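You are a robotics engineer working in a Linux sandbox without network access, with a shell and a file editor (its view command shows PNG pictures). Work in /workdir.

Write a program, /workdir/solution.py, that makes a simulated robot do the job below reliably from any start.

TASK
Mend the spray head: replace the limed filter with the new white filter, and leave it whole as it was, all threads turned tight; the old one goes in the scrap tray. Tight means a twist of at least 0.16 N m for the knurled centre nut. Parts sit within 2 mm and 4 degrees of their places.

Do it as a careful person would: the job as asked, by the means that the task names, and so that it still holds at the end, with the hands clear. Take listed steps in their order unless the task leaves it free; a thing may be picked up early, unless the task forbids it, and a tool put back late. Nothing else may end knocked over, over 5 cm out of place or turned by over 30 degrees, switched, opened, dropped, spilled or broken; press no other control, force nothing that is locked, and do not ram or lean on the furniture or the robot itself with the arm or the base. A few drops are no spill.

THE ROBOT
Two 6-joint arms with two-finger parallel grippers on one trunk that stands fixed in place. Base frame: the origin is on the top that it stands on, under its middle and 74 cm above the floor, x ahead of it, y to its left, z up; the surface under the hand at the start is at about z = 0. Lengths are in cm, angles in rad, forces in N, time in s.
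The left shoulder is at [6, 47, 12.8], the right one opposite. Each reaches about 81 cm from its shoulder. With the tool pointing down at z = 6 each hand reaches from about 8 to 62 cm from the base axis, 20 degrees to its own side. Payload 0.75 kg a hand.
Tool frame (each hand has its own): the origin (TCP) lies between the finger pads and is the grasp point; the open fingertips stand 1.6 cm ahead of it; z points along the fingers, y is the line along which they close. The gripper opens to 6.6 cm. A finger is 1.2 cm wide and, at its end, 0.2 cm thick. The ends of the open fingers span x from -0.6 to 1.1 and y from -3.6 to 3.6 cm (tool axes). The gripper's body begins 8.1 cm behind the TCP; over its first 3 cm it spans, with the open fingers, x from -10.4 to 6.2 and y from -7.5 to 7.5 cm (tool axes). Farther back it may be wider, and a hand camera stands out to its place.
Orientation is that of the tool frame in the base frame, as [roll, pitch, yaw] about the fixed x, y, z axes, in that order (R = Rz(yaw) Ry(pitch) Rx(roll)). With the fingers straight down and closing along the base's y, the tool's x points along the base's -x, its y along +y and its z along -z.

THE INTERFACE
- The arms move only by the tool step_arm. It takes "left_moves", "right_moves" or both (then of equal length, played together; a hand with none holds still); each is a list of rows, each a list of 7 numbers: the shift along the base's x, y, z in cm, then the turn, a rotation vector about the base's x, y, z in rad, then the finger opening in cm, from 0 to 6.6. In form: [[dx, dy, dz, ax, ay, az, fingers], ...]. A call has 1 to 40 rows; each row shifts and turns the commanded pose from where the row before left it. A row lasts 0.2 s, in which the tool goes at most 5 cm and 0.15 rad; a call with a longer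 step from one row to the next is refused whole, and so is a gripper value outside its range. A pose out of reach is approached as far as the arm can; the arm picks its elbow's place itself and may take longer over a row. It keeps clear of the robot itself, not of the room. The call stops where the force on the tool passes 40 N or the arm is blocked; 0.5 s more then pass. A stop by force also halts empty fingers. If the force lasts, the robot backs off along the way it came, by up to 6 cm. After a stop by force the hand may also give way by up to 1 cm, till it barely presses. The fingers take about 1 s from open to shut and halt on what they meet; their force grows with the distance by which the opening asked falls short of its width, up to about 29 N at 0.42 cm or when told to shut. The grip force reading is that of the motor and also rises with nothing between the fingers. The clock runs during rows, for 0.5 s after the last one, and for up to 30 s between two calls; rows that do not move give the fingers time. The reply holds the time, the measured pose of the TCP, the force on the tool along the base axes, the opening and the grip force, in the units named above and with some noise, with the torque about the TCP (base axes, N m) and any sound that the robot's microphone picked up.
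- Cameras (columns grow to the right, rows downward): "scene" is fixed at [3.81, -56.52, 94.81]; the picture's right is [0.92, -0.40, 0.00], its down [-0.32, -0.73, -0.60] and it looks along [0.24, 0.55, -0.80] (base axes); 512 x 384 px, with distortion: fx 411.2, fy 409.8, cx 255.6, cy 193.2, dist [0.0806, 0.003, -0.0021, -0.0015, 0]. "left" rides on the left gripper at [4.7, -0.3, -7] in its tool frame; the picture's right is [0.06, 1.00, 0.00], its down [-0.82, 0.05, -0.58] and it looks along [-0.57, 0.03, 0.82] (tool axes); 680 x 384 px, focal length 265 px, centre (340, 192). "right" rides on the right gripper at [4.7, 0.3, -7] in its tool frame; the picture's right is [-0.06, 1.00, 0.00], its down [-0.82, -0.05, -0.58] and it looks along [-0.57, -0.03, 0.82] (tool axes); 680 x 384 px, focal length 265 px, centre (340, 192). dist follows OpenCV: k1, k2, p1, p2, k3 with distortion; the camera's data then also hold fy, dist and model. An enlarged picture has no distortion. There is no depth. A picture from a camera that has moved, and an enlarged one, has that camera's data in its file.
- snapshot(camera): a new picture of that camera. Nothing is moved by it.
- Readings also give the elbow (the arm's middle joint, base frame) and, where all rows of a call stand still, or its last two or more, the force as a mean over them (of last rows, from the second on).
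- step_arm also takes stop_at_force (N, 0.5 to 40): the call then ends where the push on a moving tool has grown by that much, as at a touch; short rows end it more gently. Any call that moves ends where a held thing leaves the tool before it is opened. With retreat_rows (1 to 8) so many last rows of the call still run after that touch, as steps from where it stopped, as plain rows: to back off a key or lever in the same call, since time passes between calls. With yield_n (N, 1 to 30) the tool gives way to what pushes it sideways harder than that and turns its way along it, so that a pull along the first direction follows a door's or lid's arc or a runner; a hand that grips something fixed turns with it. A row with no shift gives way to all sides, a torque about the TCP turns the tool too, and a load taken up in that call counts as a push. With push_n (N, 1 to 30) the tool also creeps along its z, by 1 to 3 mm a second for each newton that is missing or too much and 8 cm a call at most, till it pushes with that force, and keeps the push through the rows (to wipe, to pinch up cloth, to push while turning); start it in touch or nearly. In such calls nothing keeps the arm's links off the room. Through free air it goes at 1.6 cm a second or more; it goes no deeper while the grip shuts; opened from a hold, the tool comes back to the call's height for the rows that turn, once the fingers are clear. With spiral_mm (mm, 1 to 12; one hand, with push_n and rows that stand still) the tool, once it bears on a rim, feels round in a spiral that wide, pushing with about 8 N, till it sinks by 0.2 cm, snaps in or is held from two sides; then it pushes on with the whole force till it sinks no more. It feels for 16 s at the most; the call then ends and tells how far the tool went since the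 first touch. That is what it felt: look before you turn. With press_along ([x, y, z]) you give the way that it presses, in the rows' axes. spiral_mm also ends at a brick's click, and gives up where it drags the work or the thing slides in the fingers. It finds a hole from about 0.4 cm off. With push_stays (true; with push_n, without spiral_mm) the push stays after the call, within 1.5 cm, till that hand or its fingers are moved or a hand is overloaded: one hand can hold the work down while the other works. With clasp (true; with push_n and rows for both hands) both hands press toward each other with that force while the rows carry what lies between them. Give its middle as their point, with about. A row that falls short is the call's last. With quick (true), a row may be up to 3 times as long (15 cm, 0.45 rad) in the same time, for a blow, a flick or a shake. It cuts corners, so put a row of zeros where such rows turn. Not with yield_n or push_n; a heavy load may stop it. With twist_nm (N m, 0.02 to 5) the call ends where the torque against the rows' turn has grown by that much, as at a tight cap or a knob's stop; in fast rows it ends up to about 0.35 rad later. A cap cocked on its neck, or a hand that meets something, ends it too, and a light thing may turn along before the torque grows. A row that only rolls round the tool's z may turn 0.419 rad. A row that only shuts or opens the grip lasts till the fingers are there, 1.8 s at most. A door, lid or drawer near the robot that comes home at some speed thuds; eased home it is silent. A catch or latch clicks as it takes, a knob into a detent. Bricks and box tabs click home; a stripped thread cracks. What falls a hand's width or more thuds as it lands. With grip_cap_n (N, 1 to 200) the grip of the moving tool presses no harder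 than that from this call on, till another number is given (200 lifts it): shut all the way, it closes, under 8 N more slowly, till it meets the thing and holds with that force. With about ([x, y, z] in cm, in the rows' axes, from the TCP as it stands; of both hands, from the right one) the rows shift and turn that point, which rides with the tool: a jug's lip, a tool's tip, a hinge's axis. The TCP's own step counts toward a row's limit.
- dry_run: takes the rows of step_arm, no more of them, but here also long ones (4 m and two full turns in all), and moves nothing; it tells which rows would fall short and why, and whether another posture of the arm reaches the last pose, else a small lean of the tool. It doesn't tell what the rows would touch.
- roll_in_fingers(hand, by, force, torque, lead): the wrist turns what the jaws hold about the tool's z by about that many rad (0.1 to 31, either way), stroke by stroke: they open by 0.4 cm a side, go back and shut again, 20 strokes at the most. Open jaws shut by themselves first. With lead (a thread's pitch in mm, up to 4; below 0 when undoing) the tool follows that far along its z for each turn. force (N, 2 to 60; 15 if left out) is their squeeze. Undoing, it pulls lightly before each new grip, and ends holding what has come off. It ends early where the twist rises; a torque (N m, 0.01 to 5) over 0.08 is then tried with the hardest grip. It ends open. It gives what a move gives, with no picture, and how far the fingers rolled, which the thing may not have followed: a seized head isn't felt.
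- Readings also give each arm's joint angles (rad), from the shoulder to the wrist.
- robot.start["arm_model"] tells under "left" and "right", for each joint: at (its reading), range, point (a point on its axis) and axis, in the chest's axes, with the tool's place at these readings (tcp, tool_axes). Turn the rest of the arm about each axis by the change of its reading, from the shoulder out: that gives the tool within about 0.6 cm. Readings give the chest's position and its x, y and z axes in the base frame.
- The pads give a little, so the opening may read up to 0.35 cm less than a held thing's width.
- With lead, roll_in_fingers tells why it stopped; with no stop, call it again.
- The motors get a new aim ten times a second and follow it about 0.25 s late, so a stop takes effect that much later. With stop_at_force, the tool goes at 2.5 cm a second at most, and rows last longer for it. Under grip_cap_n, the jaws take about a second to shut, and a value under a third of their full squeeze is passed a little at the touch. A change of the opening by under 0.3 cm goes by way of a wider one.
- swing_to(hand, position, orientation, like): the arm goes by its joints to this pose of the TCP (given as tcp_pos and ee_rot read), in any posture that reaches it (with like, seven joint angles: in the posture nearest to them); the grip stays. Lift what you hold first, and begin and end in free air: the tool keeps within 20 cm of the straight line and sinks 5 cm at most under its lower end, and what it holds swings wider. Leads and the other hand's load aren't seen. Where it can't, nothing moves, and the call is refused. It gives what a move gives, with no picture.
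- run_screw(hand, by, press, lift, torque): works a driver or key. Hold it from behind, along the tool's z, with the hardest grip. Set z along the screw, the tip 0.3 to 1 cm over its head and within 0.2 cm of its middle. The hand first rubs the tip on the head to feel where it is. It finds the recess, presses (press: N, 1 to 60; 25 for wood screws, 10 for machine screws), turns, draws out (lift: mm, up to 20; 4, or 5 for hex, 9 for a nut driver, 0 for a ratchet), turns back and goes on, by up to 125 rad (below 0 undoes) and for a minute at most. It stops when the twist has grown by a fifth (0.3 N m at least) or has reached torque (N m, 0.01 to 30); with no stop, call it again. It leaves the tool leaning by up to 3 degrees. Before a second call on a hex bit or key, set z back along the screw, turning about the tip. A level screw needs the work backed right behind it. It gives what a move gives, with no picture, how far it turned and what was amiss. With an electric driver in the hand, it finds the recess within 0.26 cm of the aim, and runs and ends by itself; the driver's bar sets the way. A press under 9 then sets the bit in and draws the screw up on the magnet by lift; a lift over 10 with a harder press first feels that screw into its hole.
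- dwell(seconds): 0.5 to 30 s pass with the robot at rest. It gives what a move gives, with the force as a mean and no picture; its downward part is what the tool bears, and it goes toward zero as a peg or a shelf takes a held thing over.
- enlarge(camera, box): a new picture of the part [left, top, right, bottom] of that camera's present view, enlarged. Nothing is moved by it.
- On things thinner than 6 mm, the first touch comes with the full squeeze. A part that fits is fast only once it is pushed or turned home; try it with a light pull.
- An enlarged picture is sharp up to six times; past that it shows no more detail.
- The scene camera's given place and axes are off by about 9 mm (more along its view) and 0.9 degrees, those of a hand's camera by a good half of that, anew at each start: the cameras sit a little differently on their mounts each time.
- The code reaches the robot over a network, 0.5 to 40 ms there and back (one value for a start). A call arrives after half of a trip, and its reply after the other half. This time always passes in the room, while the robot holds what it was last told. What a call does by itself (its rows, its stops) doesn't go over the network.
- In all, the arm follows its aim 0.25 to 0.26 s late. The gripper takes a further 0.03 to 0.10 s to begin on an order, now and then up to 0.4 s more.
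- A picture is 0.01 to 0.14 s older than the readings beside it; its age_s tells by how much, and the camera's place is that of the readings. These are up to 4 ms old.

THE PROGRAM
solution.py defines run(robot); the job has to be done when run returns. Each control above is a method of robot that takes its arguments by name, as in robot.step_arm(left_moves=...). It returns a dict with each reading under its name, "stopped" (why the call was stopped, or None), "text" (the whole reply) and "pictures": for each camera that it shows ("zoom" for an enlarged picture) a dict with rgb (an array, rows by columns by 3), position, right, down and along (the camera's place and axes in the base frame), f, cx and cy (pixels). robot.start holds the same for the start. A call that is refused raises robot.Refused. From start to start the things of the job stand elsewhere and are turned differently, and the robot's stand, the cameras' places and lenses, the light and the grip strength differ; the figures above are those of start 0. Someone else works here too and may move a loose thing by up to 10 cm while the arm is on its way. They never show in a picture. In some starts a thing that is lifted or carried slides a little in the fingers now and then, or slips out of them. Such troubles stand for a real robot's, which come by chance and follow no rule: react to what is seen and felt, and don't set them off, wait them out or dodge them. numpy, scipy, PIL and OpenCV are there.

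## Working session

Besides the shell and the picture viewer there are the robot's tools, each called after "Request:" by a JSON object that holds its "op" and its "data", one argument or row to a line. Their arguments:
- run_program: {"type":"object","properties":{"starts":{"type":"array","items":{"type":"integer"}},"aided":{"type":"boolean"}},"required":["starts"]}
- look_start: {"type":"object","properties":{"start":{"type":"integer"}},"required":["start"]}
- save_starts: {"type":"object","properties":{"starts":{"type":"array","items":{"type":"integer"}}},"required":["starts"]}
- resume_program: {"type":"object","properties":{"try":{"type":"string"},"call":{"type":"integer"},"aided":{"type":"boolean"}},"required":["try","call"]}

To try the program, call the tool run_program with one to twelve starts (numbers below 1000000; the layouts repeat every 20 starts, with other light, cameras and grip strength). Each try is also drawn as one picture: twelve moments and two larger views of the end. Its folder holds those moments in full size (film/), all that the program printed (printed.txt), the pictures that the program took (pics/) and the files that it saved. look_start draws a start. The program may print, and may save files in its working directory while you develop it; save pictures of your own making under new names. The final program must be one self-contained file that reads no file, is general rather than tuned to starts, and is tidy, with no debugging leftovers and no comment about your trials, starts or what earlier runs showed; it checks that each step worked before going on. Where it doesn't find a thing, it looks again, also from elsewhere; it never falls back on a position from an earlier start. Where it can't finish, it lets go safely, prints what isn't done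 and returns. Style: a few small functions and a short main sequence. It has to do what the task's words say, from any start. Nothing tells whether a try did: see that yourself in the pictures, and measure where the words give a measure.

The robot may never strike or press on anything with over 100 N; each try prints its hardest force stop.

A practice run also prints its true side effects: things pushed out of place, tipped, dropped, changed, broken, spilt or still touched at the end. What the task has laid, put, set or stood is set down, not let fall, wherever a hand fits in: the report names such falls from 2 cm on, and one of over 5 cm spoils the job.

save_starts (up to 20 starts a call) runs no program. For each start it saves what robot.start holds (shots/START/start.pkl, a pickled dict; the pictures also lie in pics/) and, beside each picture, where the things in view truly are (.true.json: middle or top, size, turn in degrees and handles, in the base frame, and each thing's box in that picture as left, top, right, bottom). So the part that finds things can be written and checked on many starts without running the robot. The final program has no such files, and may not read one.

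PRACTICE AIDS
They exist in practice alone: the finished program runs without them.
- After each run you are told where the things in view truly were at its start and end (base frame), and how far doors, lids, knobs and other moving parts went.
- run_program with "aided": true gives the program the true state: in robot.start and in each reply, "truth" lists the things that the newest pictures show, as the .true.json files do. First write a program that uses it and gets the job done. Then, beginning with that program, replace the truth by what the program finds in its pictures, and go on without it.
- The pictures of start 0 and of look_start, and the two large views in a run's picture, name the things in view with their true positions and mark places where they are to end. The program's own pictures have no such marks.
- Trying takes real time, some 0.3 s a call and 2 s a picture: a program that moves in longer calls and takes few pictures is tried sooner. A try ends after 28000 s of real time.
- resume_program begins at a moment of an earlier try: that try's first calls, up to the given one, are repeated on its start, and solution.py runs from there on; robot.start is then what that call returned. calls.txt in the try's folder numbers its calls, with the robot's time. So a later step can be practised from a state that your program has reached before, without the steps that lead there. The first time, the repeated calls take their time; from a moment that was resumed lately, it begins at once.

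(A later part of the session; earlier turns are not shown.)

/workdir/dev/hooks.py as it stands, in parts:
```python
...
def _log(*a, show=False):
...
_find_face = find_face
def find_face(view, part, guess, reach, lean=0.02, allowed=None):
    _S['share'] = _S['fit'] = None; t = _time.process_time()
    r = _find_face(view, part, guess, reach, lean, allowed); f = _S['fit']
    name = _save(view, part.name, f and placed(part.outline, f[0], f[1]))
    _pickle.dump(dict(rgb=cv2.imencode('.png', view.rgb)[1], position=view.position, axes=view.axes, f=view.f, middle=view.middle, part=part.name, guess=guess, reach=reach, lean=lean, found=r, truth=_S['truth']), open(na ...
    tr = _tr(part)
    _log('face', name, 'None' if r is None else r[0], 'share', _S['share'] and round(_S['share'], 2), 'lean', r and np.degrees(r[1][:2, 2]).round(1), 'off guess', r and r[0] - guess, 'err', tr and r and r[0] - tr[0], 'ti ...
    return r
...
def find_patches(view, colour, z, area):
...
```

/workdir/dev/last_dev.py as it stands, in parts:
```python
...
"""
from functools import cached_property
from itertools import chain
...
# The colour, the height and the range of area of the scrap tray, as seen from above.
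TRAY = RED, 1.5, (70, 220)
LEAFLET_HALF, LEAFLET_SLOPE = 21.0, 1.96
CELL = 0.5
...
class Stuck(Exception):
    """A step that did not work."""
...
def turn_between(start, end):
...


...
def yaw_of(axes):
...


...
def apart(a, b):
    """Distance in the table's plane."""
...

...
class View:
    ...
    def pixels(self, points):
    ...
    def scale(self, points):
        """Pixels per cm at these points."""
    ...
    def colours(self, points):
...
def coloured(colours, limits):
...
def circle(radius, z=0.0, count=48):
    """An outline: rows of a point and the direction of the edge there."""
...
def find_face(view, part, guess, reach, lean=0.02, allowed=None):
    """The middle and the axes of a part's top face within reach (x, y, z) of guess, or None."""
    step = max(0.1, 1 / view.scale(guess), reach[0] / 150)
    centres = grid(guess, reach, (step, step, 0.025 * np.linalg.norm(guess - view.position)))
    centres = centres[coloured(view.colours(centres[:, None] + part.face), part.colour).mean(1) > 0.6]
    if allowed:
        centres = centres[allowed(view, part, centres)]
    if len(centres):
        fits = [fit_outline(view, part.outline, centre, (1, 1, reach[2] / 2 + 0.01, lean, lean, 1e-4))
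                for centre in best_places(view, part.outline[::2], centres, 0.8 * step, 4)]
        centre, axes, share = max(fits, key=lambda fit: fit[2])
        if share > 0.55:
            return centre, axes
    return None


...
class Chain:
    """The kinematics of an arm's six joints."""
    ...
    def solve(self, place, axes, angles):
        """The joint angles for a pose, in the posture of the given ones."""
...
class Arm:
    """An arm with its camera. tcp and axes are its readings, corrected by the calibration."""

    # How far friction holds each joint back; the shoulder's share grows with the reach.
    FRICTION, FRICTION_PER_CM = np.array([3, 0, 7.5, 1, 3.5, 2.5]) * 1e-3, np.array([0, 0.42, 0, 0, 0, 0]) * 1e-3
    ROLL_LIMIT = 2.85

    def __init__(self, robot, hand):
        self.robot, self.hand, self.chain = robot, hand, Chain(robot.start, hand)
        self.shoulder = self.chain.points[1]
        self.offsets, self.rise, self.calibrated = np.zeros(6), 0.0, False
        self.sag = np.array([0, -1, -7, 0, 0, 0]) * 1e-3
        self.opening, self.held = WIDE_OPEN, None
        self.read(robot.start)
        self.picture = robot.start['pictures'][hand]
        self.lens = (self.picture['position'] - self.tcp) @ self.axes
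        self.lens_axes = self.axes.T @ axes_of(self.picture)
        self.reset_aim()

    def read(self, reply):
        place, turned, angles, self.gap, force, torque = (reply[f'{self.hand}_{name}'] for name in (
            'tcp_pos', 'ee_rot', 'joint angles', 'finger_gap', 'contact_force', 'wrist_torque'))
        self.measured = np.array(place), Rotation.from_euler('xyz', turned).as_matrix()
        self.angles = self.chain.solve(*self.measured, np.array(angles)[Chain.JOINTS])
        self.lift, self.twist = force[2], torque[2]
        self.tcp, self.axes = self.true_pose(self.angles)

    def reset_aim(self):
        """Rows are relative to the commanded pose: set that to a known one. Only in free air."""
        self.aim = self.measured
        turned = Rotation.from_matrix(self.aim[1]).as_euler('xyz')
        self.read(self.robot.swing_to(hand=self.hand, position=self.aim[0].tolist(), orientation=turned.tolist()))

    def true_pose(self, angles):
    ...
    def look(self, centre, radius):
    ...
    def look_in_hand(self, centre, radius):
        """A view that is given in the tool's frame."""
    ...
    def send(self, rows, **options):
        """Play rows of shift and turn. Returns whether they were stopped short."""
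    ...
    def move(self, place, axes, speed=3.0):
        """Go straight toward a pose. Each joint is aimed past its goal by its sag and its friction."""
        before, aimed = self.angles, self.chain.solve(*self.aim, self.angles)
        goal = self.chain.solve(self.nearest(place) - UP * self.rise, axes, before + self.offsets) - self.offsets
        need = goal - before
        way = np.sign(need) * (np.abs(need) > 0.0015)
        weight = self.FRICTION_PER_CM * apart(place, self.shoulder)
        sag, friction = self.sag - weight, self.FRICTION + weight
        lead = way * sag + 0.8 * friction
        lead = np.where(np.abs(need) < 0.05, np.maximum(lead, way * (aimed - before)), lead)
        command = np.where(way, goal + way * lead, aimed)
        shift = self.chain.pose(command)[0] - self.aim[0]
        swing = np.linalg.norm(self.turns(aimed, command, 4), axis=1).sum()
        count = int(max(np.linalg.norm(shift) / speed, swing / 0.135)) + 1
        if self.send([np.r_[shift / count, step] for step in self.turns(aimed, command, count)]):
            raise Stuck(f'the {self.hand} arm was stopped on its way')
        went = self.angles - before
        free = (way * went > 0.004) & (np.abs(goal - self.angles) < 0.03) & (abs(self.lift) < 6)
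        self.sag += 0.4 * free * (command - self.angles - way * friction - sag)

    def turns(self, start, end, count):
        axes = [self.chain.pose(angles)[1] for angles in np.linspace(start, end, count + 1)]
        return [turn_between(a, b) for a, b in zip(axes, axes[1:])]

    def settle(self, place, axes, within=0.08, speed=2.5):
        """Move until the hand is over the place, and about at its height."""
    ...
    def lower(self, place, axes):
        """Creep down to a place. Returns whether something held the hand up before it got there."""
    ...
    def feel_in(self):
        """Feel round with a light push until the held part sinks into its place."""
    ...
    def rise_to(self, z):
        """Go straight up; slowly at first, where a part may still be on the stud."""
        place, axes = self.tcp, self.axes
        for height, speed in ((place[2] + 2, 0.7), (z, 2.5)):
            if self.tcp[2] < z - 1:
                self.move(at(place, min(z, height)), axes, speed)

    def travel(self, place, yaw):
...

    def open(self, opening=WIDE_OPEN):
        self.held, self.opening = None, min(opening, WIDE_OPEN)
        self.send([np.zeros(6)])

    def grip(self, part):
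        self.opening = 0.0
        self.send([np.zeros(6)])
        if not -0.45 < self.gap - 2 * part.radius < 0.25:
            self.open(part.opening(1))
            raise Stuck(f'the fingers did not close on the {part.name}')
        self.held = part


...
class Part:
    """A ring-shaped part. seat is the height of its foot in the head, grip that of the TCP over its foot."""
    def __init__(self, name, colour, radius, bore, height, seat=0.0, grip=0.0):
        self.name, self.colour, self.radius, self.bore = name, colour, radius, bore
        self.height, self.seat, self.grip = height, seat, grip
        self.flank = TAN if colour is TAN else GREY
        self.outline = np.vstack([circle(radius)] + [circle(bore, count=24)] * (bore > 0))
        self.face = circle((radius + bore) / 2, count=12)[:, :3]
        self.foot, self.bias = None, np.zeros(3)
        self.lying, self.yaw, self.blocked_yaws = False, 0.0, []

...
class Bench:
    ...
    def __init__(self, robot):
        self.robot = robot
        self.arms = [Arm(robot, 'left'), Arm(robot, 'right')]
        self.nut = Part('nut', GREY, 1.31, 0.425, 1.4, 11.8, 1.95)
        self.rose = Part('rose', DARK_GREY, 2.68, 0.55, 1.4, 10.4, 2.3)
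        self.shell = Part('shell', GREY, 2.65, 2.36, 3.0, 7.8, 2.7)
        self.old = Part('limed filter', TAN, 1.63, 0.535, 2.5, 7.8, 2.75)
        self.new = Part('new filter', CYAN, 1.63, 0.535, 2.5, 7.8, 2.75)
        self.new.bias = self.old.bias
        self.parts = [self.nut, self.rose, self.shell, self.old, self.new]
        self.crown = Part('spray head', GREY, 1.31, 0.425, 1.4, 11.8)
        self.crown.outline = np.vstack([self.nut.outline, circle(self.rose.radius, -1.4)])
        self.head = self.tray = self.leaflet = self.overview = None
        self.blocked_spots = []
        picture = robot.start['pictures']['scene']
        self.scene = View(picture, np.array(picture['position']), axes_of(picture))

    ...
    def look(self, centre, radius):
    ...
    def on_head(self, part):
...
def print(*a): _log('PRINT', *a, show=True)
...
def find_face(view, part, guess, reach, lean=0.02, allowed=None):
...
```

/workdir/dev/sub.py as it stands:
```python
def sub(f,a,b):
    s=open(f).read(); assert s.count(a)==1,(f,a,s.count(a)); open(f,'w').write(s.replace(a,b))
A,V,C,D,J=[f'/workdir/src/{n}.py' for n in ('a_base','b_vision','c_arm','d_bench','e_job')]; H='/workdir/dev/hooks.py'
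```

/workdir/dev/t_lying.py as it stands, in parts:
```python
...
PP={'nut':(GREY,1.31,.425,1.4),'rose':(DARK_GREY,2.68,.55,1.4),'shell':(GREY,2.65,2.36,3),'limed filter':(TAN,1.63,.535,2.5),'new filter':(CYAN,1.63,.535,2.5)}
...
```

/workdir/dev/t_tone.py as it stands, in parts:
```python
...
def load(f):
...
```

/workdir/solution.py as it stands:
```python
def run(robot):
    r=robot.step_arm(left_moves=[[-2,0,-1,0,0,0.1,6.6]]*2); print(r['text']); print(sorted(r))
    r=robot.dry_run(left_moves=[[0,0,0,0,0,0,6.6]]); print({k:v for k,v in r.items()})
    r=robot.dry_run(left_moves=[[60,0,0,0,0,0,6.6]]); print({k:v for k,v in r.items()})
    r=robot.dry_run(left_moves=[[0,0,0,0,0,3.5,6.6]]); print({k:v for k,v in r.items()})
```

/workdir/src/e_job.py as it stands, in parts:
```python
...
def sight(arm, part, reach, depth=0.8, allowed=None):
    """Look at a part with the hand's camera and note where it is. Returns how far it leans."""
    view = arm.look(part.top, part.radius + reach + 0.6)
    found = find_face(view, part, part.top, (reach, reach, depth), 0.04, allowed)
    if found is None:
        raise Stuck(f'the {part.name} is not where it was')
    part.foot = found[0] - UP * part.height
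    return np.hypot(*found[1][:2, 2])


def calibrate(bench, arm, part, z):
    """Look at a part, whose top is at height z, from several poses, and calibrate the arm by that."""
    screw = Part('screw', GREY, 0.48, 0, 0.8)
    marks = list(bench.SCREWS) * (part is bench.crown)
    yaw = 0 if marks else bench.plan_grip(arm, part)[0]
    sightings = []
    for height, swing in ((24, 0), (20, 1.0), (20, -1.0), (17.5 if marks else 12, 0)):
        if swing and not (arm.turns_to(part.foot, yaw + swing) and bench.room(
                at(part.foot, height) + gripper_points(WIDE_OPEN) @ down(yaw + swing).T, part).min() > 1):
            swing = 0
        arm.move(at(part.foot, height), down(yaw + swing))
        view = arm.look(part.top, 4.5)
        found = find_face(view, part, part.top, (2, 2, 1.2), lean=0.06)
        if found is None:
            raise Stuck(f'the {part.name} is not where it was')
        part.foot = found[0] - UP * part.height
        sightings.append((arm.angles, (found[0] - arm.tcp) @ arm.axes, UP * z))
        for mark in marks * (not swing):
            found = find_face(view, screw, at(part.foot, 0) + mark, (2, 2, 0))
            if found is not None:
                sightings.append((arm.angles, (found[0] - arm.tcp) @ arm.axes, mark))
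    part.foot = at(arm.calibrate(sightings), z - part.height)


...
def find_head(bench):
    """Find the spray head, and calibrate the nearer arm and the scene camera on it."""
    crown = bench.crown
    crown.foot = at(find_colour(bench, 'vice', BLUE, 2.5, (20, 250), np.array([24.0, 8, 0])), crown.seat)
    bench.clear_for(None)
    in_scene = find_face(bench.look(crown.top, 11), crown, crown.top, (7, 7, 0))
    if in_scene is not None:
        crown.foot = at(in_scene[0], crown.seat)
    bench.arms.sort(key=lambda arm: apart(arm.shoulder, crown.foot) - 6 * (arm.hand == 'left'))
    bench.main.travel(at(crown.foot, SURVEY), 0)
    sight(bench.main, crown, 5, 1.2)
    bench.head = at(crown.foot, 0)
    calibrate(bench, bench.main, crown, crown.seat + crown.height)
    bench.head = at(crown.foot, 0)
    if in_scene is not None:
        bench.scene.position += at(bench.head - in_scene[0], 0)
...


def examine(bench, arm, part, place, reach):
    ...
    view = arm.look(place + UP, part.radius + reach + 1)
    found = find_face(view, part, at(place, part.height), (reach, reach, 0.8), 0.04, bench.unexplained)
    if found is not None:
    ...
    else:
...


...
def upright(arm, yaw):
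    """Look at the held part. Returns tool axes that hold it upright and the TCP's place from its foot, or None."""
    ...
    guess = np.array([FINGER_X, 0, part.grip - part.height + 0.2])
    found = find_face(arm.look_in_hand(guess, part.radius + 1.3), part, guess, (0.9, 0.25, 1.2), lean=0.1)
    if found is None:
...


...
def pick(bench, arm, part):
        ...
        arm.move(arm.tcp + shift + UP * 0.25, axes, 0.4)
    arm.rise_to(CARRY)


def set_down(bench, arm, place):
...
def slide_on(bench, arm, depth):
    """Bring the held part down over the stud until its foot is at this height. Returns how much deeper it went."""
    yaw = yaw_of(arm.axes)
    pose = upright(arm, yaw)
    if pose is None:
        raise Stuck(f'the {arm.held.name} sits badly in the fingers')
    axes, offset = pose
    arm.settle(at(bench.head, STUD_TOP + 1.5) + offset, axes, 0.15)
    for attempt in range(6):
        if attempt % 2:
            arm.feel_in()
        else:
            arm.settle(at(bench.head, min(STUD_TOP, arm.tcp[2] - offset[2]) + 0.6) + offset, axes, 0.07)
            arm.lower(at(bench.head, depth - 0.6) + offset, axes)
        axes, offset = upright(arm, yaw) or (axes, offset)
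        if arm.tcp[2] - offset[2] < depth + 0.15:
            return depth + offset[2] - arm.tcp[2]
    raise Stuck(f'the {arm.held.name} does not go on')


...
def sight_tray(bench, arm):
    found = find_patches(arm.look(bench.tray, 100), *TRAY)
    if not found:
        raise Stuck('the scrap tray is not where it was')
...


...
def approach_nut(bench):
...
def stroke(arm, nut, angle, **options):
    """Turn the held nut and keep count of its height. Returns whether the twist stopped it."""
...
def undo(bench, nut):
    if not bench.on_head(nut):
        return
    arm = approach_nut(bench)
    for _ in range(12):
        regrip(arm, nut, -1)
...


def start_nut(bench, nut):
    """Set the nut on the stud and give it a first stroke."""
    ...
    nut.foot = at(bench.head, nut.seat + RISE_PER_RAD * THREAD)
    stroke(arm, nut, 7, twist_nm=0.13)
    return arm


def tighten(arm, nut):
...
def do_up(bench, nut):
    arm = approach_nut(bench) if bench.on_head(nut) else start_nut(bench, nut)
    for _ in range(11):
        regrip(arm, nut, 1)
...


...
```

Request:
{"op": "run_program", "data": {
  "starts": [7],
  "aided": true
}}

```text
start 7: the program ran to its end; ended at 1 s after 4 calls; force stops 0; side effects: none; picture: runs/033_start7/film.png
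truly, at the start (base frame, cm): white filter middle [3.3, -12.5, 1.3], turned -73.0 degrees; chrome shell middle [15.8, 14.0, 9.3], turned -90.0 degrees; spray rose middle [15.8, 14.0, 11.1], turned -90.0 degrees; knurled centre nut middle [15.8, 14.0, 12.5], turned -90.0 degrees; scrap tray top [19.5, -17.0, 0.4], turned -86.0 degrees; leaflet middle [38.7, 15.3, 13.3], turned -107.0 degrees; scrap tray middle [19.5, -17.0, 1.5], turned -86.0 degrees
truly, at the end (base frame, cm): white filter middle [3.3, -12.5, 1.3], turned -73.0 degrees; chrome shell middle [15.8, 14.0, 9.3], turned -90.0 degrees; spray rose middle [15.8, 14.0, 11.1], turned -90.0 degrees; knurled centre nut middle [15.8, 14.0, 12.5], turned -90.0 degrees; scrap tray top [19.5, -17.0, 0.4], turned -86.0 degrees; leaflet middle [38.7, 15.3, 13.3], turned -107.0 degrees; scrap tray middle [19.5, -17.0, 1.5], turned -86.0 degrees
 row 1 (row 1: joint 5 at its end (1 is at the shoulder); short by 39.7 cm and 0.0 rad; no clear posture reaches the last pose from here)', 'left hand would fall short': 'row 1 (row 1: joint 5 at its end (1 is at the shoulder); short by 39.7 cm and 0.0 rad; no clear posture reaches the last pose from here)', 'truth': [{'name': 'white filter', 'centre': [3.3, -12.5, 1.3], 'size': [3.3, 3.3, 2.5], 'yaw': -73.0, 'tilt': 0, 'foot_top_z': [0.0, 2.5]}, {'name': 'chrome shell', 'centre': [15.8, 14.0, 9.3], 'size': [5.4, 5.4, 3.0], 'yaw': -90.0, 'tilt': 0, 'foot_top_z': [7.8, 10.8]}, {'name': 'spray rose', 'centre': [15.8, 14.0, 11.1], 'size': [5.5, 5.5, 1.4], 'yaw': -90.0, 'tilt': 0, 'foot_top_z': [10.4, 11.8]}, {'name': 'knurled centre nut', 'centre': [15.8, 14.0, 12.5], 'size': [2.7, 2.7, 1.4], 'yaw': -90.0, 'tilt': 0, 'foot_top_z': [11.8, 13.2]}, {'name': 'scrap tray', 'top':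 [19.5, -17.0, 0.4], 'size': [10.4, 9.4], 'yaw': -86.0}, {'name': 'leaflet', 'centre': [38.7, 15.3, 13.3], 'size': [42.0, 19.3, 26.5], 'yaw': -107.0, 'tilt': 0, 'foot_top_z': [0.0, 26.5]}, {'name': 'scrap tray', 'centre': [19.5, -17.0, 1.5], 'size': [11.0, 10.0, 3.0], 'yaw': -86.0, 'tilt': 0, 'foot_top_z': [0.0, 3.0]}], 'pictures': {}}
{'stopped': None, 'text': 'left hand would fall short: row 1 (row 1: joint 6 at its end (1 is at the shoulder); short by 0.0 cm and 1.606 rad; another posture of the arm reaches the last pose)', 'left hand would fall short': 'row 1 (row 1: joint 6 at its end (1 is at the shoulder); short by 0.0 cm and 1.606 rad; another posture of the arm reaches the last pose)', 'truth': [{'name': 'white filter', 'centre': [3.3, -12.5, 1.3], 'size': [3.3, 3.3, 2.5], 'yaw': -73.0, 'tilt': 0, 'foot_top_z': [0.0, 2.5]}, {'name': 'chrome shell', 'centre': [15.8, 14.0, 9.3], 'size': [5.4, 5.4, 3.0], 'yaw': -90.0, 'tilt': 0, 'foot_top_z': [7.8, 10.8]}, {'name': 'spray rose', 'centre': [15.8, 14.0, 11.1], 'size': [5.5, 5.5, 1.4], 'yaw': -90.0, 'tilt': 0, 'foot_top_z': [10.4, 11.8]}, {'name': 'knurled centre nut', 'centre': [15.8, 14.0, 12.5], 'size': [2.7, 2.7, 1.4], 'yaw': -90.0, 'tilt': 0, 'foot_top_z': [11.8, 13.2]}, {'name': 'scrap tray', 'top': [19.5, -17.0, 0.4], 'size': [10.4, 9.4], 'yaw': -86.0}, {'name': 'leaflet', 'centre': [38.7, 15.3, 13.3], 'size': [42.0, 19.3, 26.5], 'yaw': -107.0, 'tilt': 0, 'foot_top_z': [0.0, 26.5]}, {'name': 'scrap tray', 'centre': [19.5, -17.0, 1.5], 'size': [11.0, 10.0, 3.0], 'yaw': -86.0, 'tilt': 0, 'foot_top_z': [0.0, 3.0]}], 'pictures': {}}
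```

```bash
cd /workdir; cp dev/last_dev.py solution.py; python3 - <<'E'
import pickle,numpy as np
J=pickle.load(open(f'/workdir/runs/032_start207/J.pk','rb'))
np.set_printoptions(precision=0,suppress=True,linewidth=200)
p=0
for i,(h,b,c,a,l,held,n,tcp,sag) in enumerate(J[:335]):
    if h=='left':
        d=abs(c-a)[[3,5]].max()
        if d>0.03 and p<14: print(i,n,held,1e3*(c-a),tcp,a*57.3,l); p+=1
E
awk '$1>325 && $1<378' runs/032_start207/log.txt | grep "move\|>\|grip" | grep -v best | sed 's/  */ /g' | cut -c1-130 | head -50
```

```text
206 2 None [ 17.  36.  18.  -8. -54.  31.] [8. 2. 4.] [89. 25. 91. -2. 63. 68.] 1.7
207 2 None [ 18.  46.  22. -10. -69.  38.] [8. 2. 4.] [89. 25. 91. -2. 63. 68.] 1.4
208 2 None [ 20.  55.  25. -12. -85.  44.] [8. 2. 4.] [89. 25. 91. -2. 63. 68.] 1.9
209 1 None [ 18.  53.  26.  -9. -85.  45.] [8. 2. 4.] [89. 25. 91. -2. 63. 68.] 1.5
210 11 None [ 19.   0.  38.  -8. -87.  47.] [8. 2. 9.] [89. 21. 87. -2. 71. 68.] -3.2
211 6 None [  20.  -41.   99.   -8. -110.   50.] [ 8.  2. 22.] [89. 18. 67. -2. 94. 68.] -4.4
229 1 None [  4.  -3.   6.  21. -27. -33.] [8. 2. 3.] [ 89.  25.  93.  -3.  61. 132.] 1.5
230 1 None [  4.  -3.   7.  26. -32. -40.] [8. 2. 3.] [ 89.  25.  93.  -3.  61. 132.] 1.7
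231 1 None [  3.  -3.   6.  30. -37. -48.] [8. 2. 3.] [ 89.  25.  93.  -3.  61. 132.] 1.5
232 1 None [  3.  -3.   6.  35. -41. -56.] [8. 2. 3.] [ 89.  25.  93.  -3.  61. 132.] 0.5
233 1 None [  3.  -3.   5.  33. -39. -51.] [8. 2. 3.] [ 89.  25.  93.  -3.  61. 132.] 5.5
234 6 new filter [  3. -43.  -1.  31. -35. -49.] [8. 3. 5.] [ 89.  24.  90.  -2.  66. 132.] -2.2
235 6 new filter [  5. -43.  -4.  28. -34. -33.] [ 8.  3. 18.] [ 89.  18.  74.  -2.  90. 131.] -3.8
236 4 new filter [ -3. -46.  18.  31. -40. -38.] [16.  6. 18.] [ 78.  13.  81.  -4.  87. 122.] 1.6
 326.1 #242 move left [16.54 3.93 18.5 ] err [ 0. -0.28 -0.22] rot [ 0.4 -0. 0.1] Fz 2.0 gap 6.6
 327.2 #243 move left [10.7 2.54 18.5 ] err [ 0.15 -0.03 0.05] rot [-0.6 0. -0.1] Fz -1.2 gap 6.6
 327.2 #244 > fit new filter
 327.2 #244 > pick left new filter
 327.2 #244 plan_grip left new filter (-0.30000000000000004, 4.06, 3.4)
 328.8 #245 move left [16.56 3.84 18.55] err [-0.11 -0.05 -0.04] rot [-0.2 0.1 0.1] Fz 1.1 gap 6.6
 329.9 #246 move left [16.52 4.02 18.5 ] err [-0. 0.02 -0.13] rot [ 0.5 -0. 0.3] Fz 2.2 gap 6.6
 331.3 #247 move left [ 7.54 1.83 18.5 ] err [ 0.09 -0.04 -0.23] rot [ 0.1 -0. -0.3] Fz -2.2 gap 6.6
 331.3 #248 plan_grip left new filter (-0.30000000000000004, 4.06, 3.4)
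 332.7 #249 move left [ 7.41 1.77 18.5 ] err [-0.01 -0.01 -0.08] rot [ 0.4 -0. 0. ] Fz -2.9 gap 6.6
 334.1 #250 move left [ 7.67 1.69 11. ] 2.5 err [-0.16 -0.15 0.02] rot [-0.1 0.1 0. ] Fz 2.1 gap 4.06
 335.9 #252 move left [7.84 1.71 5.25] 2.5 err [0.08 0. 0.29] rot [-0.4 0.1 0.4] Fz 2.1 gap 4.06
 337.1 #254 move left [7.85 1.76 4.14] 2.5 err [0.1 0.01 0.08] rot [-0.1 0.1 -0.2] Fz 2.5 gap 4.06
 338.1 #255 move left [7.85 1.76 3.66] 0.4 err [0.09 0.04 0.49] rot [-0.1 0.1 -0.2] Fz 3.0 gap 4.06
 339.0 #256 move left [7.85 1.76 3.6 ] 0.4 err [0.08 0.06 0.52] rot [-0. 0.1 -0.1] Fz 2.5 gap 4.06
 339.9 #257 move left [7.85 1.76 3.57] 0.4 err [0.07 0.05 0.53] rot [-0. 0.1 -0.3] Fz 2.3 gap 4.06
 340.9 #258 move left [7.85 1.76 3.55] 0.4 err [0.06 0.06 0.52] rot [ 0. 0.2 -0.2] Fz 1.7 gap 4.06
 341.8 #259 move left [7.85 1.76 3.52] 0.4 err [0.04 0.11 0.52] rot [ 0.2 0.1 -0.2] Fz 1.4 gap 4.06
 342.5 #260 move left [7.85 1.76 3.5 ] 0.4 err [0.04 0.12 0.53] rot [ 0.2 0.1 -0.2] Fz 1.9 gap 4.06
 342.5 #260 lower left [7.85 1.76 3.04] -> True tcp [7.88 1.88 4.03] tilt [-0.1 0.2] Fz 1.9 Tz 0.04 gap 4.06 q6 1.19
 342.5 #260 > let_go
 343.4 #261 open left 4.56 -> None tcp [7.87 1.88 3.93] tilt [0.1 0.3] Fz 1.5 Tz 0.03 gap 4.58 q6 1.19
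 346.2 #262 move left [7.87 1.88 5.93] 0.7 err [0.02 0.18 3.03] rot [ 0.2 -0. -0.1] Fz -3.2 gap 4.58
 347.9 #263 move left [ 7.87 1.88 18.5 ] 2.5 err [0.08 0.18 3.07] rot [ 0.4 -0. -0.1] Fz -4.4 gap 4.58
 349.4 #265 open right 5.26 -> None tcp [ 27.87 -47.11 26.99] tilt [0. 0.2] Fz -0.1 Tz 0.03 gap 5.3 q6 0.01
 350.1 #266 > locate new filter
 351.3 #267 move left [16.48 4.18 21.49] err [-0.23 -0.23 -0.41] rot [0.5 0.1 0.3] Fz 0.9 gap 6.57
 352.4 #268 move left [16.52 4. 18.5 ] err [0.17 0.12 0.24] rot [-0.4 -0. 0.1] Fz 1.8 gap 6.57
 353.5 #269 move left [10.69 2.59 18.5 ] err [-0.02 0.2 0.16] rot [-0.2 0.2 0. ] Fz -3.1 gap 6.57
 355.1 #271 move left [10.7 2.55 18.5 ] err [-0.02 -0.01 -0.15] rot [ 0.2 0. -0. ] Fz -3.6 gap 6.57
 355.1 #272 > fit new filter
 355.1 #272 > pick left new filter
 355.1 #272 plan_grip left new filter (0.8, 4.06, 3.4)
 356.6 #273 move left [16.54 3.93 18.5 ] err [ 0.03 -0.09 -0.04] rot [-0. -0. -0.1] Fz 1.9 gap 6.57
 358.5 #274 move left [16.54 3.95 18.5 ] err [ 0.12 0. -0. ] rot [-0. -0.2 0.1] Fz 1.0 gap 6.57
 360.0 #275 move left [ 7.68 1.83 18.5 ] err [ 0.01 0.06 -0.12] rot [-0.2 0.1 0.2] Fz -2.3 gap 6.57
 360.0 #276 plan_grip left new filter (0.8, 4.06, 3.4)
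 361.3 #277 move left [ 7.5 1.79 18.5 ] err [-0.04 0.07 0.1 ] rot [0. 0.1 0.1] Fz -2.7 gap 6.57
 362.7 #278 move left [ 7.69 1.99 11. ] 2.5 err [-0.06 -0.02 0.05] rot [-0.2 0.1 0.2] Fz 2.8 gap 4.08
 364.3 #280 move left [7.74 2.07 5.25] 2.5 err [ 0.04 -0.19 0.35] rot [-0.4 0.1 -0.5] Fz 1.7 gap 4.08
 365.4 #282 move left [7.77 2.1 4.13] 2.5 err [ 0.02 -0.01 -0.08] rot [-0.1 0. -0.3] Fz 2.8 gap 4.08
 366.3 #283 move left [7.77 2.1 3.5 ] 0.4 err [ 0.09 0.05 -0. ] rot [ 0.2 -0. 0.3] Fz 1.7 gap 4.08
 367.3 #284 move left [7.77 2.1 3.03] 0.4 err [0.12 0.03 0.09] rot [ 0.2 -0.2 0.4] Fz 2.2 gap 4.08
 368.0 #285 move left [7.77 2.1 3.03] 0.4 err [0.12 0.05 0.07] rot [ 0.2 -0.2 0.4] Fz 2.0 gap 4.08
 368.0 #285 lower left [7.77 2.1 3.03] -> False tcp [7.89 2.15 3.1 ] tilt [0.2 0.2] Fz 2.0 Tz 0.06 gap 4.08 q6 2.30
 368.7 #286 move left [7.77 2.1 3.03] 2.5 err [0.11 0.06 0.05] rot [ 0.2 -0.2 0.3] Fz 2.4 gap 4.08
 369.5 #287 move left [7.77 2.1 3.03] 2.5 err [0.1 0.07 0.03] rot [ 0.2 -0.3 0.3] Fz 1.7 gap 4.08
 370.2 #288 move left [7.77 2.1 3.03] 2.5 err [0.09 0.08 0.01] rot [ 0.3 -0.2 0.3] Fz 1.5 gap 4.08
 370.9 #289 move left [7.77 2.1 3.03] 2.5 err [ 0.09 0.09 -0.01] rot [ 0.3 -0.2 0.3] Fz 1.7 gap 4.08
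 371.6 #290 move left [7.77 2.1 3.03] 2.5 err [ 0.07 0.11 -0.02] rot [ 0.3 -0.2 0.3] Fz 1.5 gap 4.08
```

```bash
cd /workdir; cat > dev/t_neutral.py <<'E'
import pickle,numpy as np,glob
np.set_printoptions(precision=0,suppress=True,linewidth=200,floatmode='fixed')
for f in sorted(glob.glob('runs/032_*/J.pk'))+sorted(glob.glob('runs/031_*/J.pk')):
    J=pickle.load(open(f,'rb')); R=[]; S=[]; B=[]
    for i,(h,b,c,a,l,held,n,tcp,sag) in enumerate(J[:60]):
        if n==14 and not held and abs(a[5]-b[5])>5:
            w=0.42*np.hypot(tcp[0]-6,abs(tcp[1])-47); R.append(1e3*(c-a)+[0,w,0,0,0,0]); B.append(1e3*(c-b)[1]+w); S.append(1e3*sag)
    R=np.array(R); print(f[5:-5],'after',R.mean(0)[:5],'sd',R.std(0)[:5],'learned',np.mean(S,0),'sh before',np.array(B),'after',R[:,1])
E
python3 dev/t_neutral.py
```

```text
032_start200 after [ 0. -1. -5.  1. -0.] sd [ 1. 11.  2.  0.  2.] learned [-1. -3. -6.  1. -2. -1.] sh before [-15.  11.  10. -15. -12.  13.] after [-13.  10.   9. -12. -10.  10.]
032_start201 after [-2. -3. -7.  2. -2.] sd [ 1. 12.  2.  1.  3.] learned [ -3.   2. -12.   1.   1.  -4.] sh before [-15. -11.  15.  15. -15. -10.] after [-15.  -9.  14.  15. -12.  -9.]
032_start202 after [ 1.  6. -7.  1. -3.] sd [ 1. 12.  1.  1.  1.] learned [ 1. -2. -7. -0. -4.  1.] sh before [ 16.  16.  15. -12.  19. -12.] after [ 16.  15.  14. -11.  15. -11.]
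032_start203 after [-3.  1. -8.  2.  1.] sd [ 1. 12.  3.  1.  2.] learned [ -2.   1. -10.   1.  -1.  -0.] sh before [-14.  20. -12.  16. -13.  16.] after [-12.  11. -11.  15. -12.  15.]
032_start204 after [ -4.  -2. -11.   1.   4.] sd [ 1. 12.  2.  1.  2.] learned [ -4.  -1. -13.  -1.   7.  -3.] sh before [  8. -15.  12. -15.  14. -15.] after [  8. -14.   9. -14.  11. -14.]
032_start205 after [ 3. -6. -3.  1. -1.] sd [ 0. 13.  2.  1.  2.] learned [ 2. -8. -4.  0. -0.  5.] sh before [-24.  12.   5. -20.  13. -17.] after [-21.   7.   4. -18.   8. -17.]
032_start206 after [ 0.  1. -4.  0. -1.] sd [1. 9. 1. 2. 1.] learned [-1. -3. -3.  2. -2. -1.] sh before [-13.  12.   9.   6. -14.   9.] after [-12.   9.   9.   6. -11.   8.]
032_start207 after [-1.  5. -6.  1. -0.] sd [1. 9. 4. 1. 1.] learned [ 1.  1. -9. -2.  3.  3.] sh before [ 11.  -8.  11. -10.  12.  12.] after [11. -8. 11. -9. 12. 11.]
032_start208 after [ 4. -8. -9.  1.  2.] sd [ 1. 14.  3.  1.  1.] learned [  4.  -4. -10.  -0.  -0.   9.] sh before [-18. -23.  18. -19.  18. -20.] after [-16. -19.  13. -17.  11. -19.]
032_start209 after [ 1.  3. -7.  1.  0.] sd [ 0. 10.  2.  1.  3.] learned [ 1. -3. -8.  1.  0.  4.] sh before [-12.  13.  14.  12. -13.  10.] after [-10.  10.  11.  10. -11.  10.]
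031_start123 after [ 1.  6. -2.  0. -6.] sd [ 1. 11.  2.  1.  2.] learned [-1. -6.  1.  1. -7.  4.] sh before [ 13.  13.  12. -20.  11.  10.] after [ 13.  11.  11. -18.  11.   9.]
031_start124 after [ 0. -5. -2. -0.  0.] sd [1. 9. 1. 1. 2.] learned [-1. -7.  0.  0. -3.  0.] sh before [  2.   8.   7. -18. -14. -11.] after [  1.   7.   4. -18. -13. -10.]
031_start127 after [ -4.   6. -18.   1.   9.] sd [ 0. 10.  2.  1.  2.] learned [ -2.   6. -21.  -0.   9.  -1.] sh before [16. 16. -7. -2.] after [16. 15. -7. -0.]
031_start131 after [ -2.   0. -10.   1.   2.] sd [ 1. 12.  1.  1.  1.] learned [-2. -2. -9. -1.  0. -4.] sh before [ 11. -13.  13.  14. -14. -10.] after [ 11. -13.  13.  11. -13.  -8.]
031_start135 after [-3. -1.  0.  1. -5.] sd [2. 8. 1. 1. 1.] learned [-2.  0. -5.  1. -3. -0.] sh before [ -6.   9. -11.  -8.  -5.  13.] after [ -6.   8. -10.  -7.  -5.  11.]
031_start137 after [-1. -3. -2.  2. -1.] sd [ 1. 12.  3.  2.  2.] learned [-1. -4. -3. -0. -2. -4.] sh before [  9. -15. -12.  12. -18.  15.] after [  8. -15. -11.   9. -17.  10.]
031_start139 after [ 1.  0. -8.  1.  1.] sd [ 1. 10.  1.  1.  1.] learned [  2.  -2. -10.   0.   1.   6.] sh before [ 10. -14.  11.  -9.  12. -13.] after [  9. -13.  10.  -8.  11. -10.]
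031_start143 after [  2.  -7. -11.  -1.   1.] sd [1. 9. 2. 1. 3.] learned [  0.  -0. -12.   0.   0.  -1.] sh before [-15. -12.  18. -14. -11.  -7.] after [-12. -11.  12. -13.  -9.  -7.]
```

```bash
cd /workdir; cat > dev/t_scene.py <<'E'
exec(open('/workdir/dev/t_lying.py').read().split("_f=fit_outline")[0])
_f=fit_outline; S=[]
def fit_outline(*a):
    r=_f(*a); S.append(r); return r
crown=Part('spray head', GREY, 1.31, 0.425, 1.4, 11.8); crown.outline=np.vstack([circle(1.31),circle(.425,count=24),circle(2.68,-1.4)])
out=[]
for f in sorted(glob.glob('runs/02[67]_*/v00[23]_spray_head.pkl')+glob.glob('runs/03*/v00[23]_spray_head.pkl')):
    d,v=load(f)
    S.clear(); find_face(v,crown,d['guess'],d['reach'],d['lean']); c,_,s=max(S,key=lambda r:r[2])
    S.clear(); find_face(v,crown,d['guess'],d['reach'],d['lean'],lambda v,p,cs: apart(v.pixels(cs),v.pixels(c))>1.5*v.scale(c))
    out.append((d['reach'][0],s,max([r[2] for r in S],default=0)))
out=np.array(out)
for k in (7,5): print(k,np.percentile(out[out[:,0]==k,1:],[0,5,50,95,100],axis=0).T.round(2))
E
python3 dev/t_scene.py
cat > dev/t_col.py <<'E'
exec(open('/workdir/dev/t_lying.py').read().split("_f=fit_outline")[0])
import collections; T=collections.defaultdict(list); SH=collections.defaultdict(list)
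import re
for f in sorted(glob.glob('runs/02[679]_*/v*.pkl')+glob.glob('runs/03*/v*.pkl')):
    if not re.search('nut|rose|shell|filter',f): continue
    d=pickle.load(open(f,'rb'))
    if d['part'] in PP and d.get('found') is not None and np.size(d.get('reach'))==3:
        d,v=load(f); _,r,b,h=PP[d['part']]
        T[d['part']].append(np.nanmedian(v.colours((d['found'][0]+circle((r+b)/2)[:,:3])[None])[0],0))
for k,t in T.items(): print(k,len(t),'\n',np.nanpercentile(t,[0,1,5,50,95,99,100],axis=0).T.round(2), PP[k][0])
E
python3 dev/t_col.py
```

```text
7 [[0.46 0.49 0.6  0.64 0.68]
 [0.3  0.31 0.38 0.43 0.46]]
5 [[0.56 0.59 0.67 0.74 0.75]
 [0.26 0.27 0.32 0.39 0.39]]
new filter 481 
 [[-0.66 -0.51 -0.41 -0.07  0.03  0.09  0.16]
 [ 1.07  1.1   1.24  1.42  1.49  1.51  1.52]
 [ 0.97  1.    1.18  1.37  1.46  1.48  1.51]] ((-1.1, 1.0, 0.95), (1, 3, 3))
nut 493 
 [[-1.9  -1.41 -0.92 -0.33  0.27  0.48  0.56]
 [ 0.32  0.32  0.36  0.43  0.5   0.76  0.85]
 [ 0.19  0.26  0.29  0.33  0.38  0.47  0.57]] ((-3, 0.2, 0.12), (2, 0.95, 0.75))
rose 409 
 [[-1.19 -1.15 -1.11 -0.93 -0.75 -0.66 -0.41]
 [ 0.44  0.45  0.47  0.5   0.52  0.9   0.97]
 [ 0.32  0.33  0.34  0.36  0.39  0.73  0.8 ]] ((-3, 0.2, 0.12), (0.1, 0.95, 0.75))
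shell 416 
 [[-0.88 -0.81 -0.75 -0.17  0.14  0.22  0.69]
 [ 0.34  0.38  0.41  0.45  0.48  0.51  0.8 ]
 [ 0.24  0.3   0.32  0.36  0.38  0.4   0.57]] ((-3, 0.2, 0.12), (2, 0.95, 0.75))
limed filter 667 
 [[-1.01 -0.63 -0.36 -0.02  0.06  0.1   0.14]
 [ 0.05  0.07  0.09  0.15  0.19  0.21  0.45]
 [ 0.07  0.08  0.13  0.18  0.22  0.24  0.29]] ((-0.8, 0.03, 0.08), (0.5, 0.33, 0.5))
```

```bash
cd /workdir; python3 - <<'E'
exec(open('dev/sub.py').read())
# vision
sub(V,"def find_face(view, part, guess, reach, lean=0.02, allowed=None):","def find_face(view, part, guess, reach, lean=0.02, allowed=None, any_colour=False):")
sub(V,"    centres = centres[coloured(view.colours(centres[:, None] + part.face), part.colour).mean(1) > 0.6]\n",
"    if not any_colour:\n        centres = centres[coloured(view.colours(centres[:, None] + part.face), part.colour).mean(1) > 0.6]\n")
sub(V,'''        if share > 0.55:
            return centre, axes
    return None
''','''        if share > (0.75 if any_colour else part.least_share):
            return centre, axes
    return None


def find_near(*search):
    """find_face within a small reach: where glare hides the part's colour, a clear outline will do."""
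    return find_face(*search) or find_face(*search, any_colour=True)
''')
sub(H,"def find_face(view, part, guess, reach, lean=0.02, allowed=None):","def find_face(view, part, guess, reach, lean=0.02, allowed=None, any_colour=False):")
sub(H,"r = _find_face(view, part, guess, reach, lean, allowed)","r = _find_face(view, part, guess, reach, lean, allowed, any_colour)")
sub(H,"_log('face', name,","_log('face' + ' ANY' * any_colour, name,")
sub(D,"        self.face = circle(","        self.least_share = 0.55\n        self.face = circle(")
sub(D,"        self.head = self.tray =","        self.crown.least_share = 0.45\n        self.head = self.tray =")
sub(J,"found = find_face(view, part, part.top, (reach, reach, depth), 0.04, allowed)","found = find_near(view, part, part.top, (reach, reach, depth), 0.04, allowed)")
sub(J,"found = find_face(view, part, part.top, (2, 2, 1.2), lean=0.06)","found = find_near(view, part, part.top, (2, 2, 1.2), 0.06)")
sub(J,"found = find_face(view, part, at(place, part.height), (reach, reach, 0.8), 0.04, bench.unexplained)","found = find_near(view, part, at(place, part.height), (reach, reach, 0.8), 0.04, bench.unexplained)")
sub(J,"found = find_face(arm.look_in_hand(guess, part.radius + 1.3), part, guess, (0.9, 0.25, 1.2), lean=0.1)","found = find_near(arm.look_in_hand(guess, part.radius + 1.3), part, guess, (0.9, 0.25, 1.2), 0.1)")
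sub(J,'''    in_scene = find_face(bench.look(crown.top, 11), crown, crown.top, (7, 7, 0))
    if in_scene is not None:
        crown.foot = at(in_scene[0], crown.seat)
''','''    found = find_face(bench.look(crown.top, 11), crown, crown.top, (7, 7, 0))
    in_scene = crown.foot = at(found[0] if found else crown.foot, crown.seat)
''')
sub(J,'''    if in_scene is not None:
        bench.scene.position += at(bench.head - in_scene[0], 0)
''','''    bench.scene.position += at(bench.head - in_scene, 0)
''')
sub(J,"    sight(bench.main, crown, 5, 1.2)","    sight(bench.main, crown, 6.5, 1.2)")
sub(J,"    found = find_patches(arm.look(bench.tray, 100), *TRAY)\n","    found = find_patches(arm.look(bench.tray, 100), *PART_OF_TRAY)\n")
sub(A,"TRAY = RED, 1.5, (70, 220)\n","TRAY, PART_OF_TRAY = (RED, 1.5, (70, 220)), (RED, 1.5, (20, 220))\n")
# arm
sub(C,'''    # How far friction holds each joint back; the shoulder's share grows with the reach.
    FRICTION, FRICTION_PER_CM = np.array([3, 0, 7.5, 1, 3.5, 2.5]) * 1e-3, np.array([0, 0.42, 0, 0, 0, 0]) * 1e-3
''','''    # How far each joint sags and how far friction holds it back; the shoulder's share of both grows with the reach.
    SAG, FRICTION, PER_CM = np.array([[0, -1, -7, 0, 0, 0], [3, 0, 7.5, 1, 3.5, 2.5], [0, 0.42, 0, 0, 0, 0]]) * 1e-3
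''')
sub(C,'''        self.offsets, self.rise, self.calibrated = np.zeros(6), 0.0, False
        self.sag = np.array([0, -1, -7, 0, 0, 0]) * 1e-3
''','''        self.offsets, self.rise, self.sag, self.calibrated = np.zeros(6), 0.0, self.SAG, False
''')
sub(C,"place, turned, angles, self.gap, force, torque = (","place, turned, self.posture, self.gap, force, torque = (")
sub(C,"np.array(angles)[Chain.JOINTS])","np.array(self.posture)[Chain.JOINTS])")
sub(C,'''        """Rows are relative to the commanded pose: set that to a known one. Only in free air."""
        self.aim = self.measured
        turned = Rotation.from_matrix(self.aim[1]).as_euler('xyz')
        self.read(self.robot.swing_to(hand=self.hand, position=self.aim[0].tolist(), orientation=turned.tolist()))
''','''        """Rows start from the commanded pose, which stops change: set it to a known one. Only in free air."""
        self.aim = self.measured
        place, turned = self.aim[0].tolist(), Rotation.from_matrix(self.aim[1]).as_euler('xyz').tolist()
        with suppress(self.robot.Refused):
            self.read(self.robot.swing_to(hand=self.hand, position=place, orientation=turned, like=list(self.posture)))
''')
sub(A,"from functools","from contextlib import suppress\nfrom functools")
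sub(C,'''        weight = self.FRICTION_PER_CM * apart(place, self.shoulder)
''','''        weight = self.PER_CM * apart(place, self.shoulder)
''')
sub(C,'''        shift = self.chain.pose(command)[0] - self.aim[0]
        swing = np.linalg.norm(self.turns(aimed, command, 4), axis=1).sum()
        count = int(max(np.linalg.norm(shift) / speed, swing / 0.135)) + 1
        if self.send([np.r_[shift / count, step] for step in self.turns(aimed, command, count)]):
            raise Stuck(f'the {self.hand} arm was stopped on its way')
        went = self.angles - before
        free = (way * went > 0.004) & (np.abs(goal - self.angles) < 0.03) & (abs(self.lift) < 6)
        self.sag += 0.4 * free * (command - self.angles - way * friction - sag)

    def turns(self, start, end, count):
        axes = [self.chain.pose(angles)[1] for angles in np.linspace(start, end, count + 1)]
        return [turn_between(a, b) for a, b in zip(axes, axes[1:])]
''','''        self.aim_at(command, speed)
        free = (way * (self.angles - before) > 0.004) & (np.abs(goal - self.angles) < 0.03) & (abs(self.lift) < 6)
        lesson = 0.4 * free * (command - self.angles - way * friction - sag)
        self.sag = np.clip(self.sag + lesson, self.SAG - 0.015, self.SAG + 0.015)

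    def aim_at(self, command, speed):
        """Bring the commanded pose to that of these joint angles."""
        def turns(count):
            axes = [self.chain.pose(angles)[1] for angles in np.linspace(aimed, command, count + 1)]
            return [turn_between(a, b) for a, b in zip(axes, axes[1:])]

        aimed, shift = self.chain.solve(*self.aim, self.angles), self.chain.pose(command)[0] - self.aim[0]
        count = int(max(np.linalg.norm(shift) / speed, np.linalg.norm(turns(4), axis=1).sum() / 0.135)) + 1
        if self.send([np.r_[shift / count, step] for step in turns(count)]):
            raise Stuck(f'the {self.hand} arm was stopped on its way')

    def ease(self):
        """Aim the joints where they are, so that no push is left in them."""
        self.aim_at(self.angles + self.sag - self.PER_CM * apart(self.tcp, self.shoulder), 1)
''')
sub(C,'''        for height, speed in ((place[2] + 2, 0.7), (z, 2.5)):
            if self.tcp[2] < z - 1:
                self.move(at(place, min(z, height)), axes, speed)
''','''        if place[2] < z - 1:
            self.move(place + UP * min(2, z - place[2]), axes, 0.7)
            self.move(at(place, z), axes, 2.5)
            self.reset_aim()
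''')
sub(C,'''    def open(self, opening=WIDE_OPEN):
        self.held,''','''    def open(self, opening=WIDE_OPEN):
        if self.held and abs(self.lift) > 4:
            self.ease()
        self.held,''')
sub(C,'''    def grip(self, part):
        self.opening = 0.0
''','''    def grip(self, part):
        self.ease()
        self.opening = 0.0
''')
# slide_on
sub(J,'''    yaw = yaw_of(arm.axes)
    pose = upright(arm, yaw)
    if pose is None:
        raise Stuck(f'the {arm.held.name} sits badly in the fingers')
    axes, offset = pose
    arm.settle(at(bench.head, STUD_TOP + 1.5) + offset, axes, 0.15)
    for attempt in range(6):
        if attempt % 2:
            arm.feel_in()
        else:
            arm.settle(at(bench.head, min(STUD_TOP, arm.tcp[2] - offset[2]) + 0.6) + offset, axes, 0.07)
            arm.lower(at(bench.head, depth - 0.6) + offset, axes)
        axes, offset = upright(arm, yaw) or (axes, offset)
        if arm.tcp[2] - offset[2] < depth + 0.15:
            return depth + offset[2] - arm.tcp[2]
    raise Stuck(f'the {arm.held.name} does not go on')
''','''    yaw = yaw_of(arm.axes)
    for _ in range(3):
        pose = upright(arm, yaw)
        if pose is None:
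            raise Stuck(f'the {arm.held.name} sits badly in the fingers')
        axes, offset = pose
        arm.settle(at(bench.head, STUD_TOP + 1.5) + offset, axes, 0.15)
        arm.settle(at(bench.head, STUD_TOP + 0.6) + offset, axes, 0.07)
        for way_in in (partial(arm.lower, at(bench.head, depth - 0.6) + offset, axes), arm.feel_in):
            way_in()
            foot = arm.tcp - (upright(arm, yaw) or pose)[1]
            if foot[2] < depth + 0.15 and apart(foot, bench.head) < 0.7:
                return depth - foot[2]
        arm.rise_to(CARRY)
    raise Stuck(f'the {arm.held.name} does not go on')
''')
sub(A,"import cached_property","import cached_property, partial")
sub(J,'''    stroke(arm, nut, 7, twist_nm=0.13)
    return arm
''','''    stroke(arm, nut, 7, twist_nm=0.13)
    arm.open(4.2)
    arm.rise_to(CARRY)
''')
sub(J,'''    arm = approach_nut(bench) if bench.on_head(nut) else start_nut(bench, nut)
''','''    if not bench.on_head(nut):
        start_nut(bench, nut)
    arm = approach_nut(bench)
''')
sub(J,'''    arm.rise_to(CARRY)
    arm.reset_aim()
    if nut.foot''','''    arm.rise_to(CARRY)
    if nut.foot''')
E
grep -n "FRICTION_PER_CM\|\.turns(" src/*.py dev/hooks.py; sed -n '/^def approach_nut/,/^def regrip/p' src/e_job.py
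```

```text
def approach_nut(bench):
    arm, nut = bench.hover(bench.head), bench.nut
    nut.foot = at(bench.head, np.clip(nut.foot[2], nut.seat, nut.seat + RISE_PER_RAD * THREAD))
    arm.opening = 4.2
    arm.settle(nut.top + UP * 2, down(0), 0.15)
    arm.lower(nut.foot + UP * (nut.grip + 0.15), down(0))
    return arm


def regrip(arm, nut, way):
```

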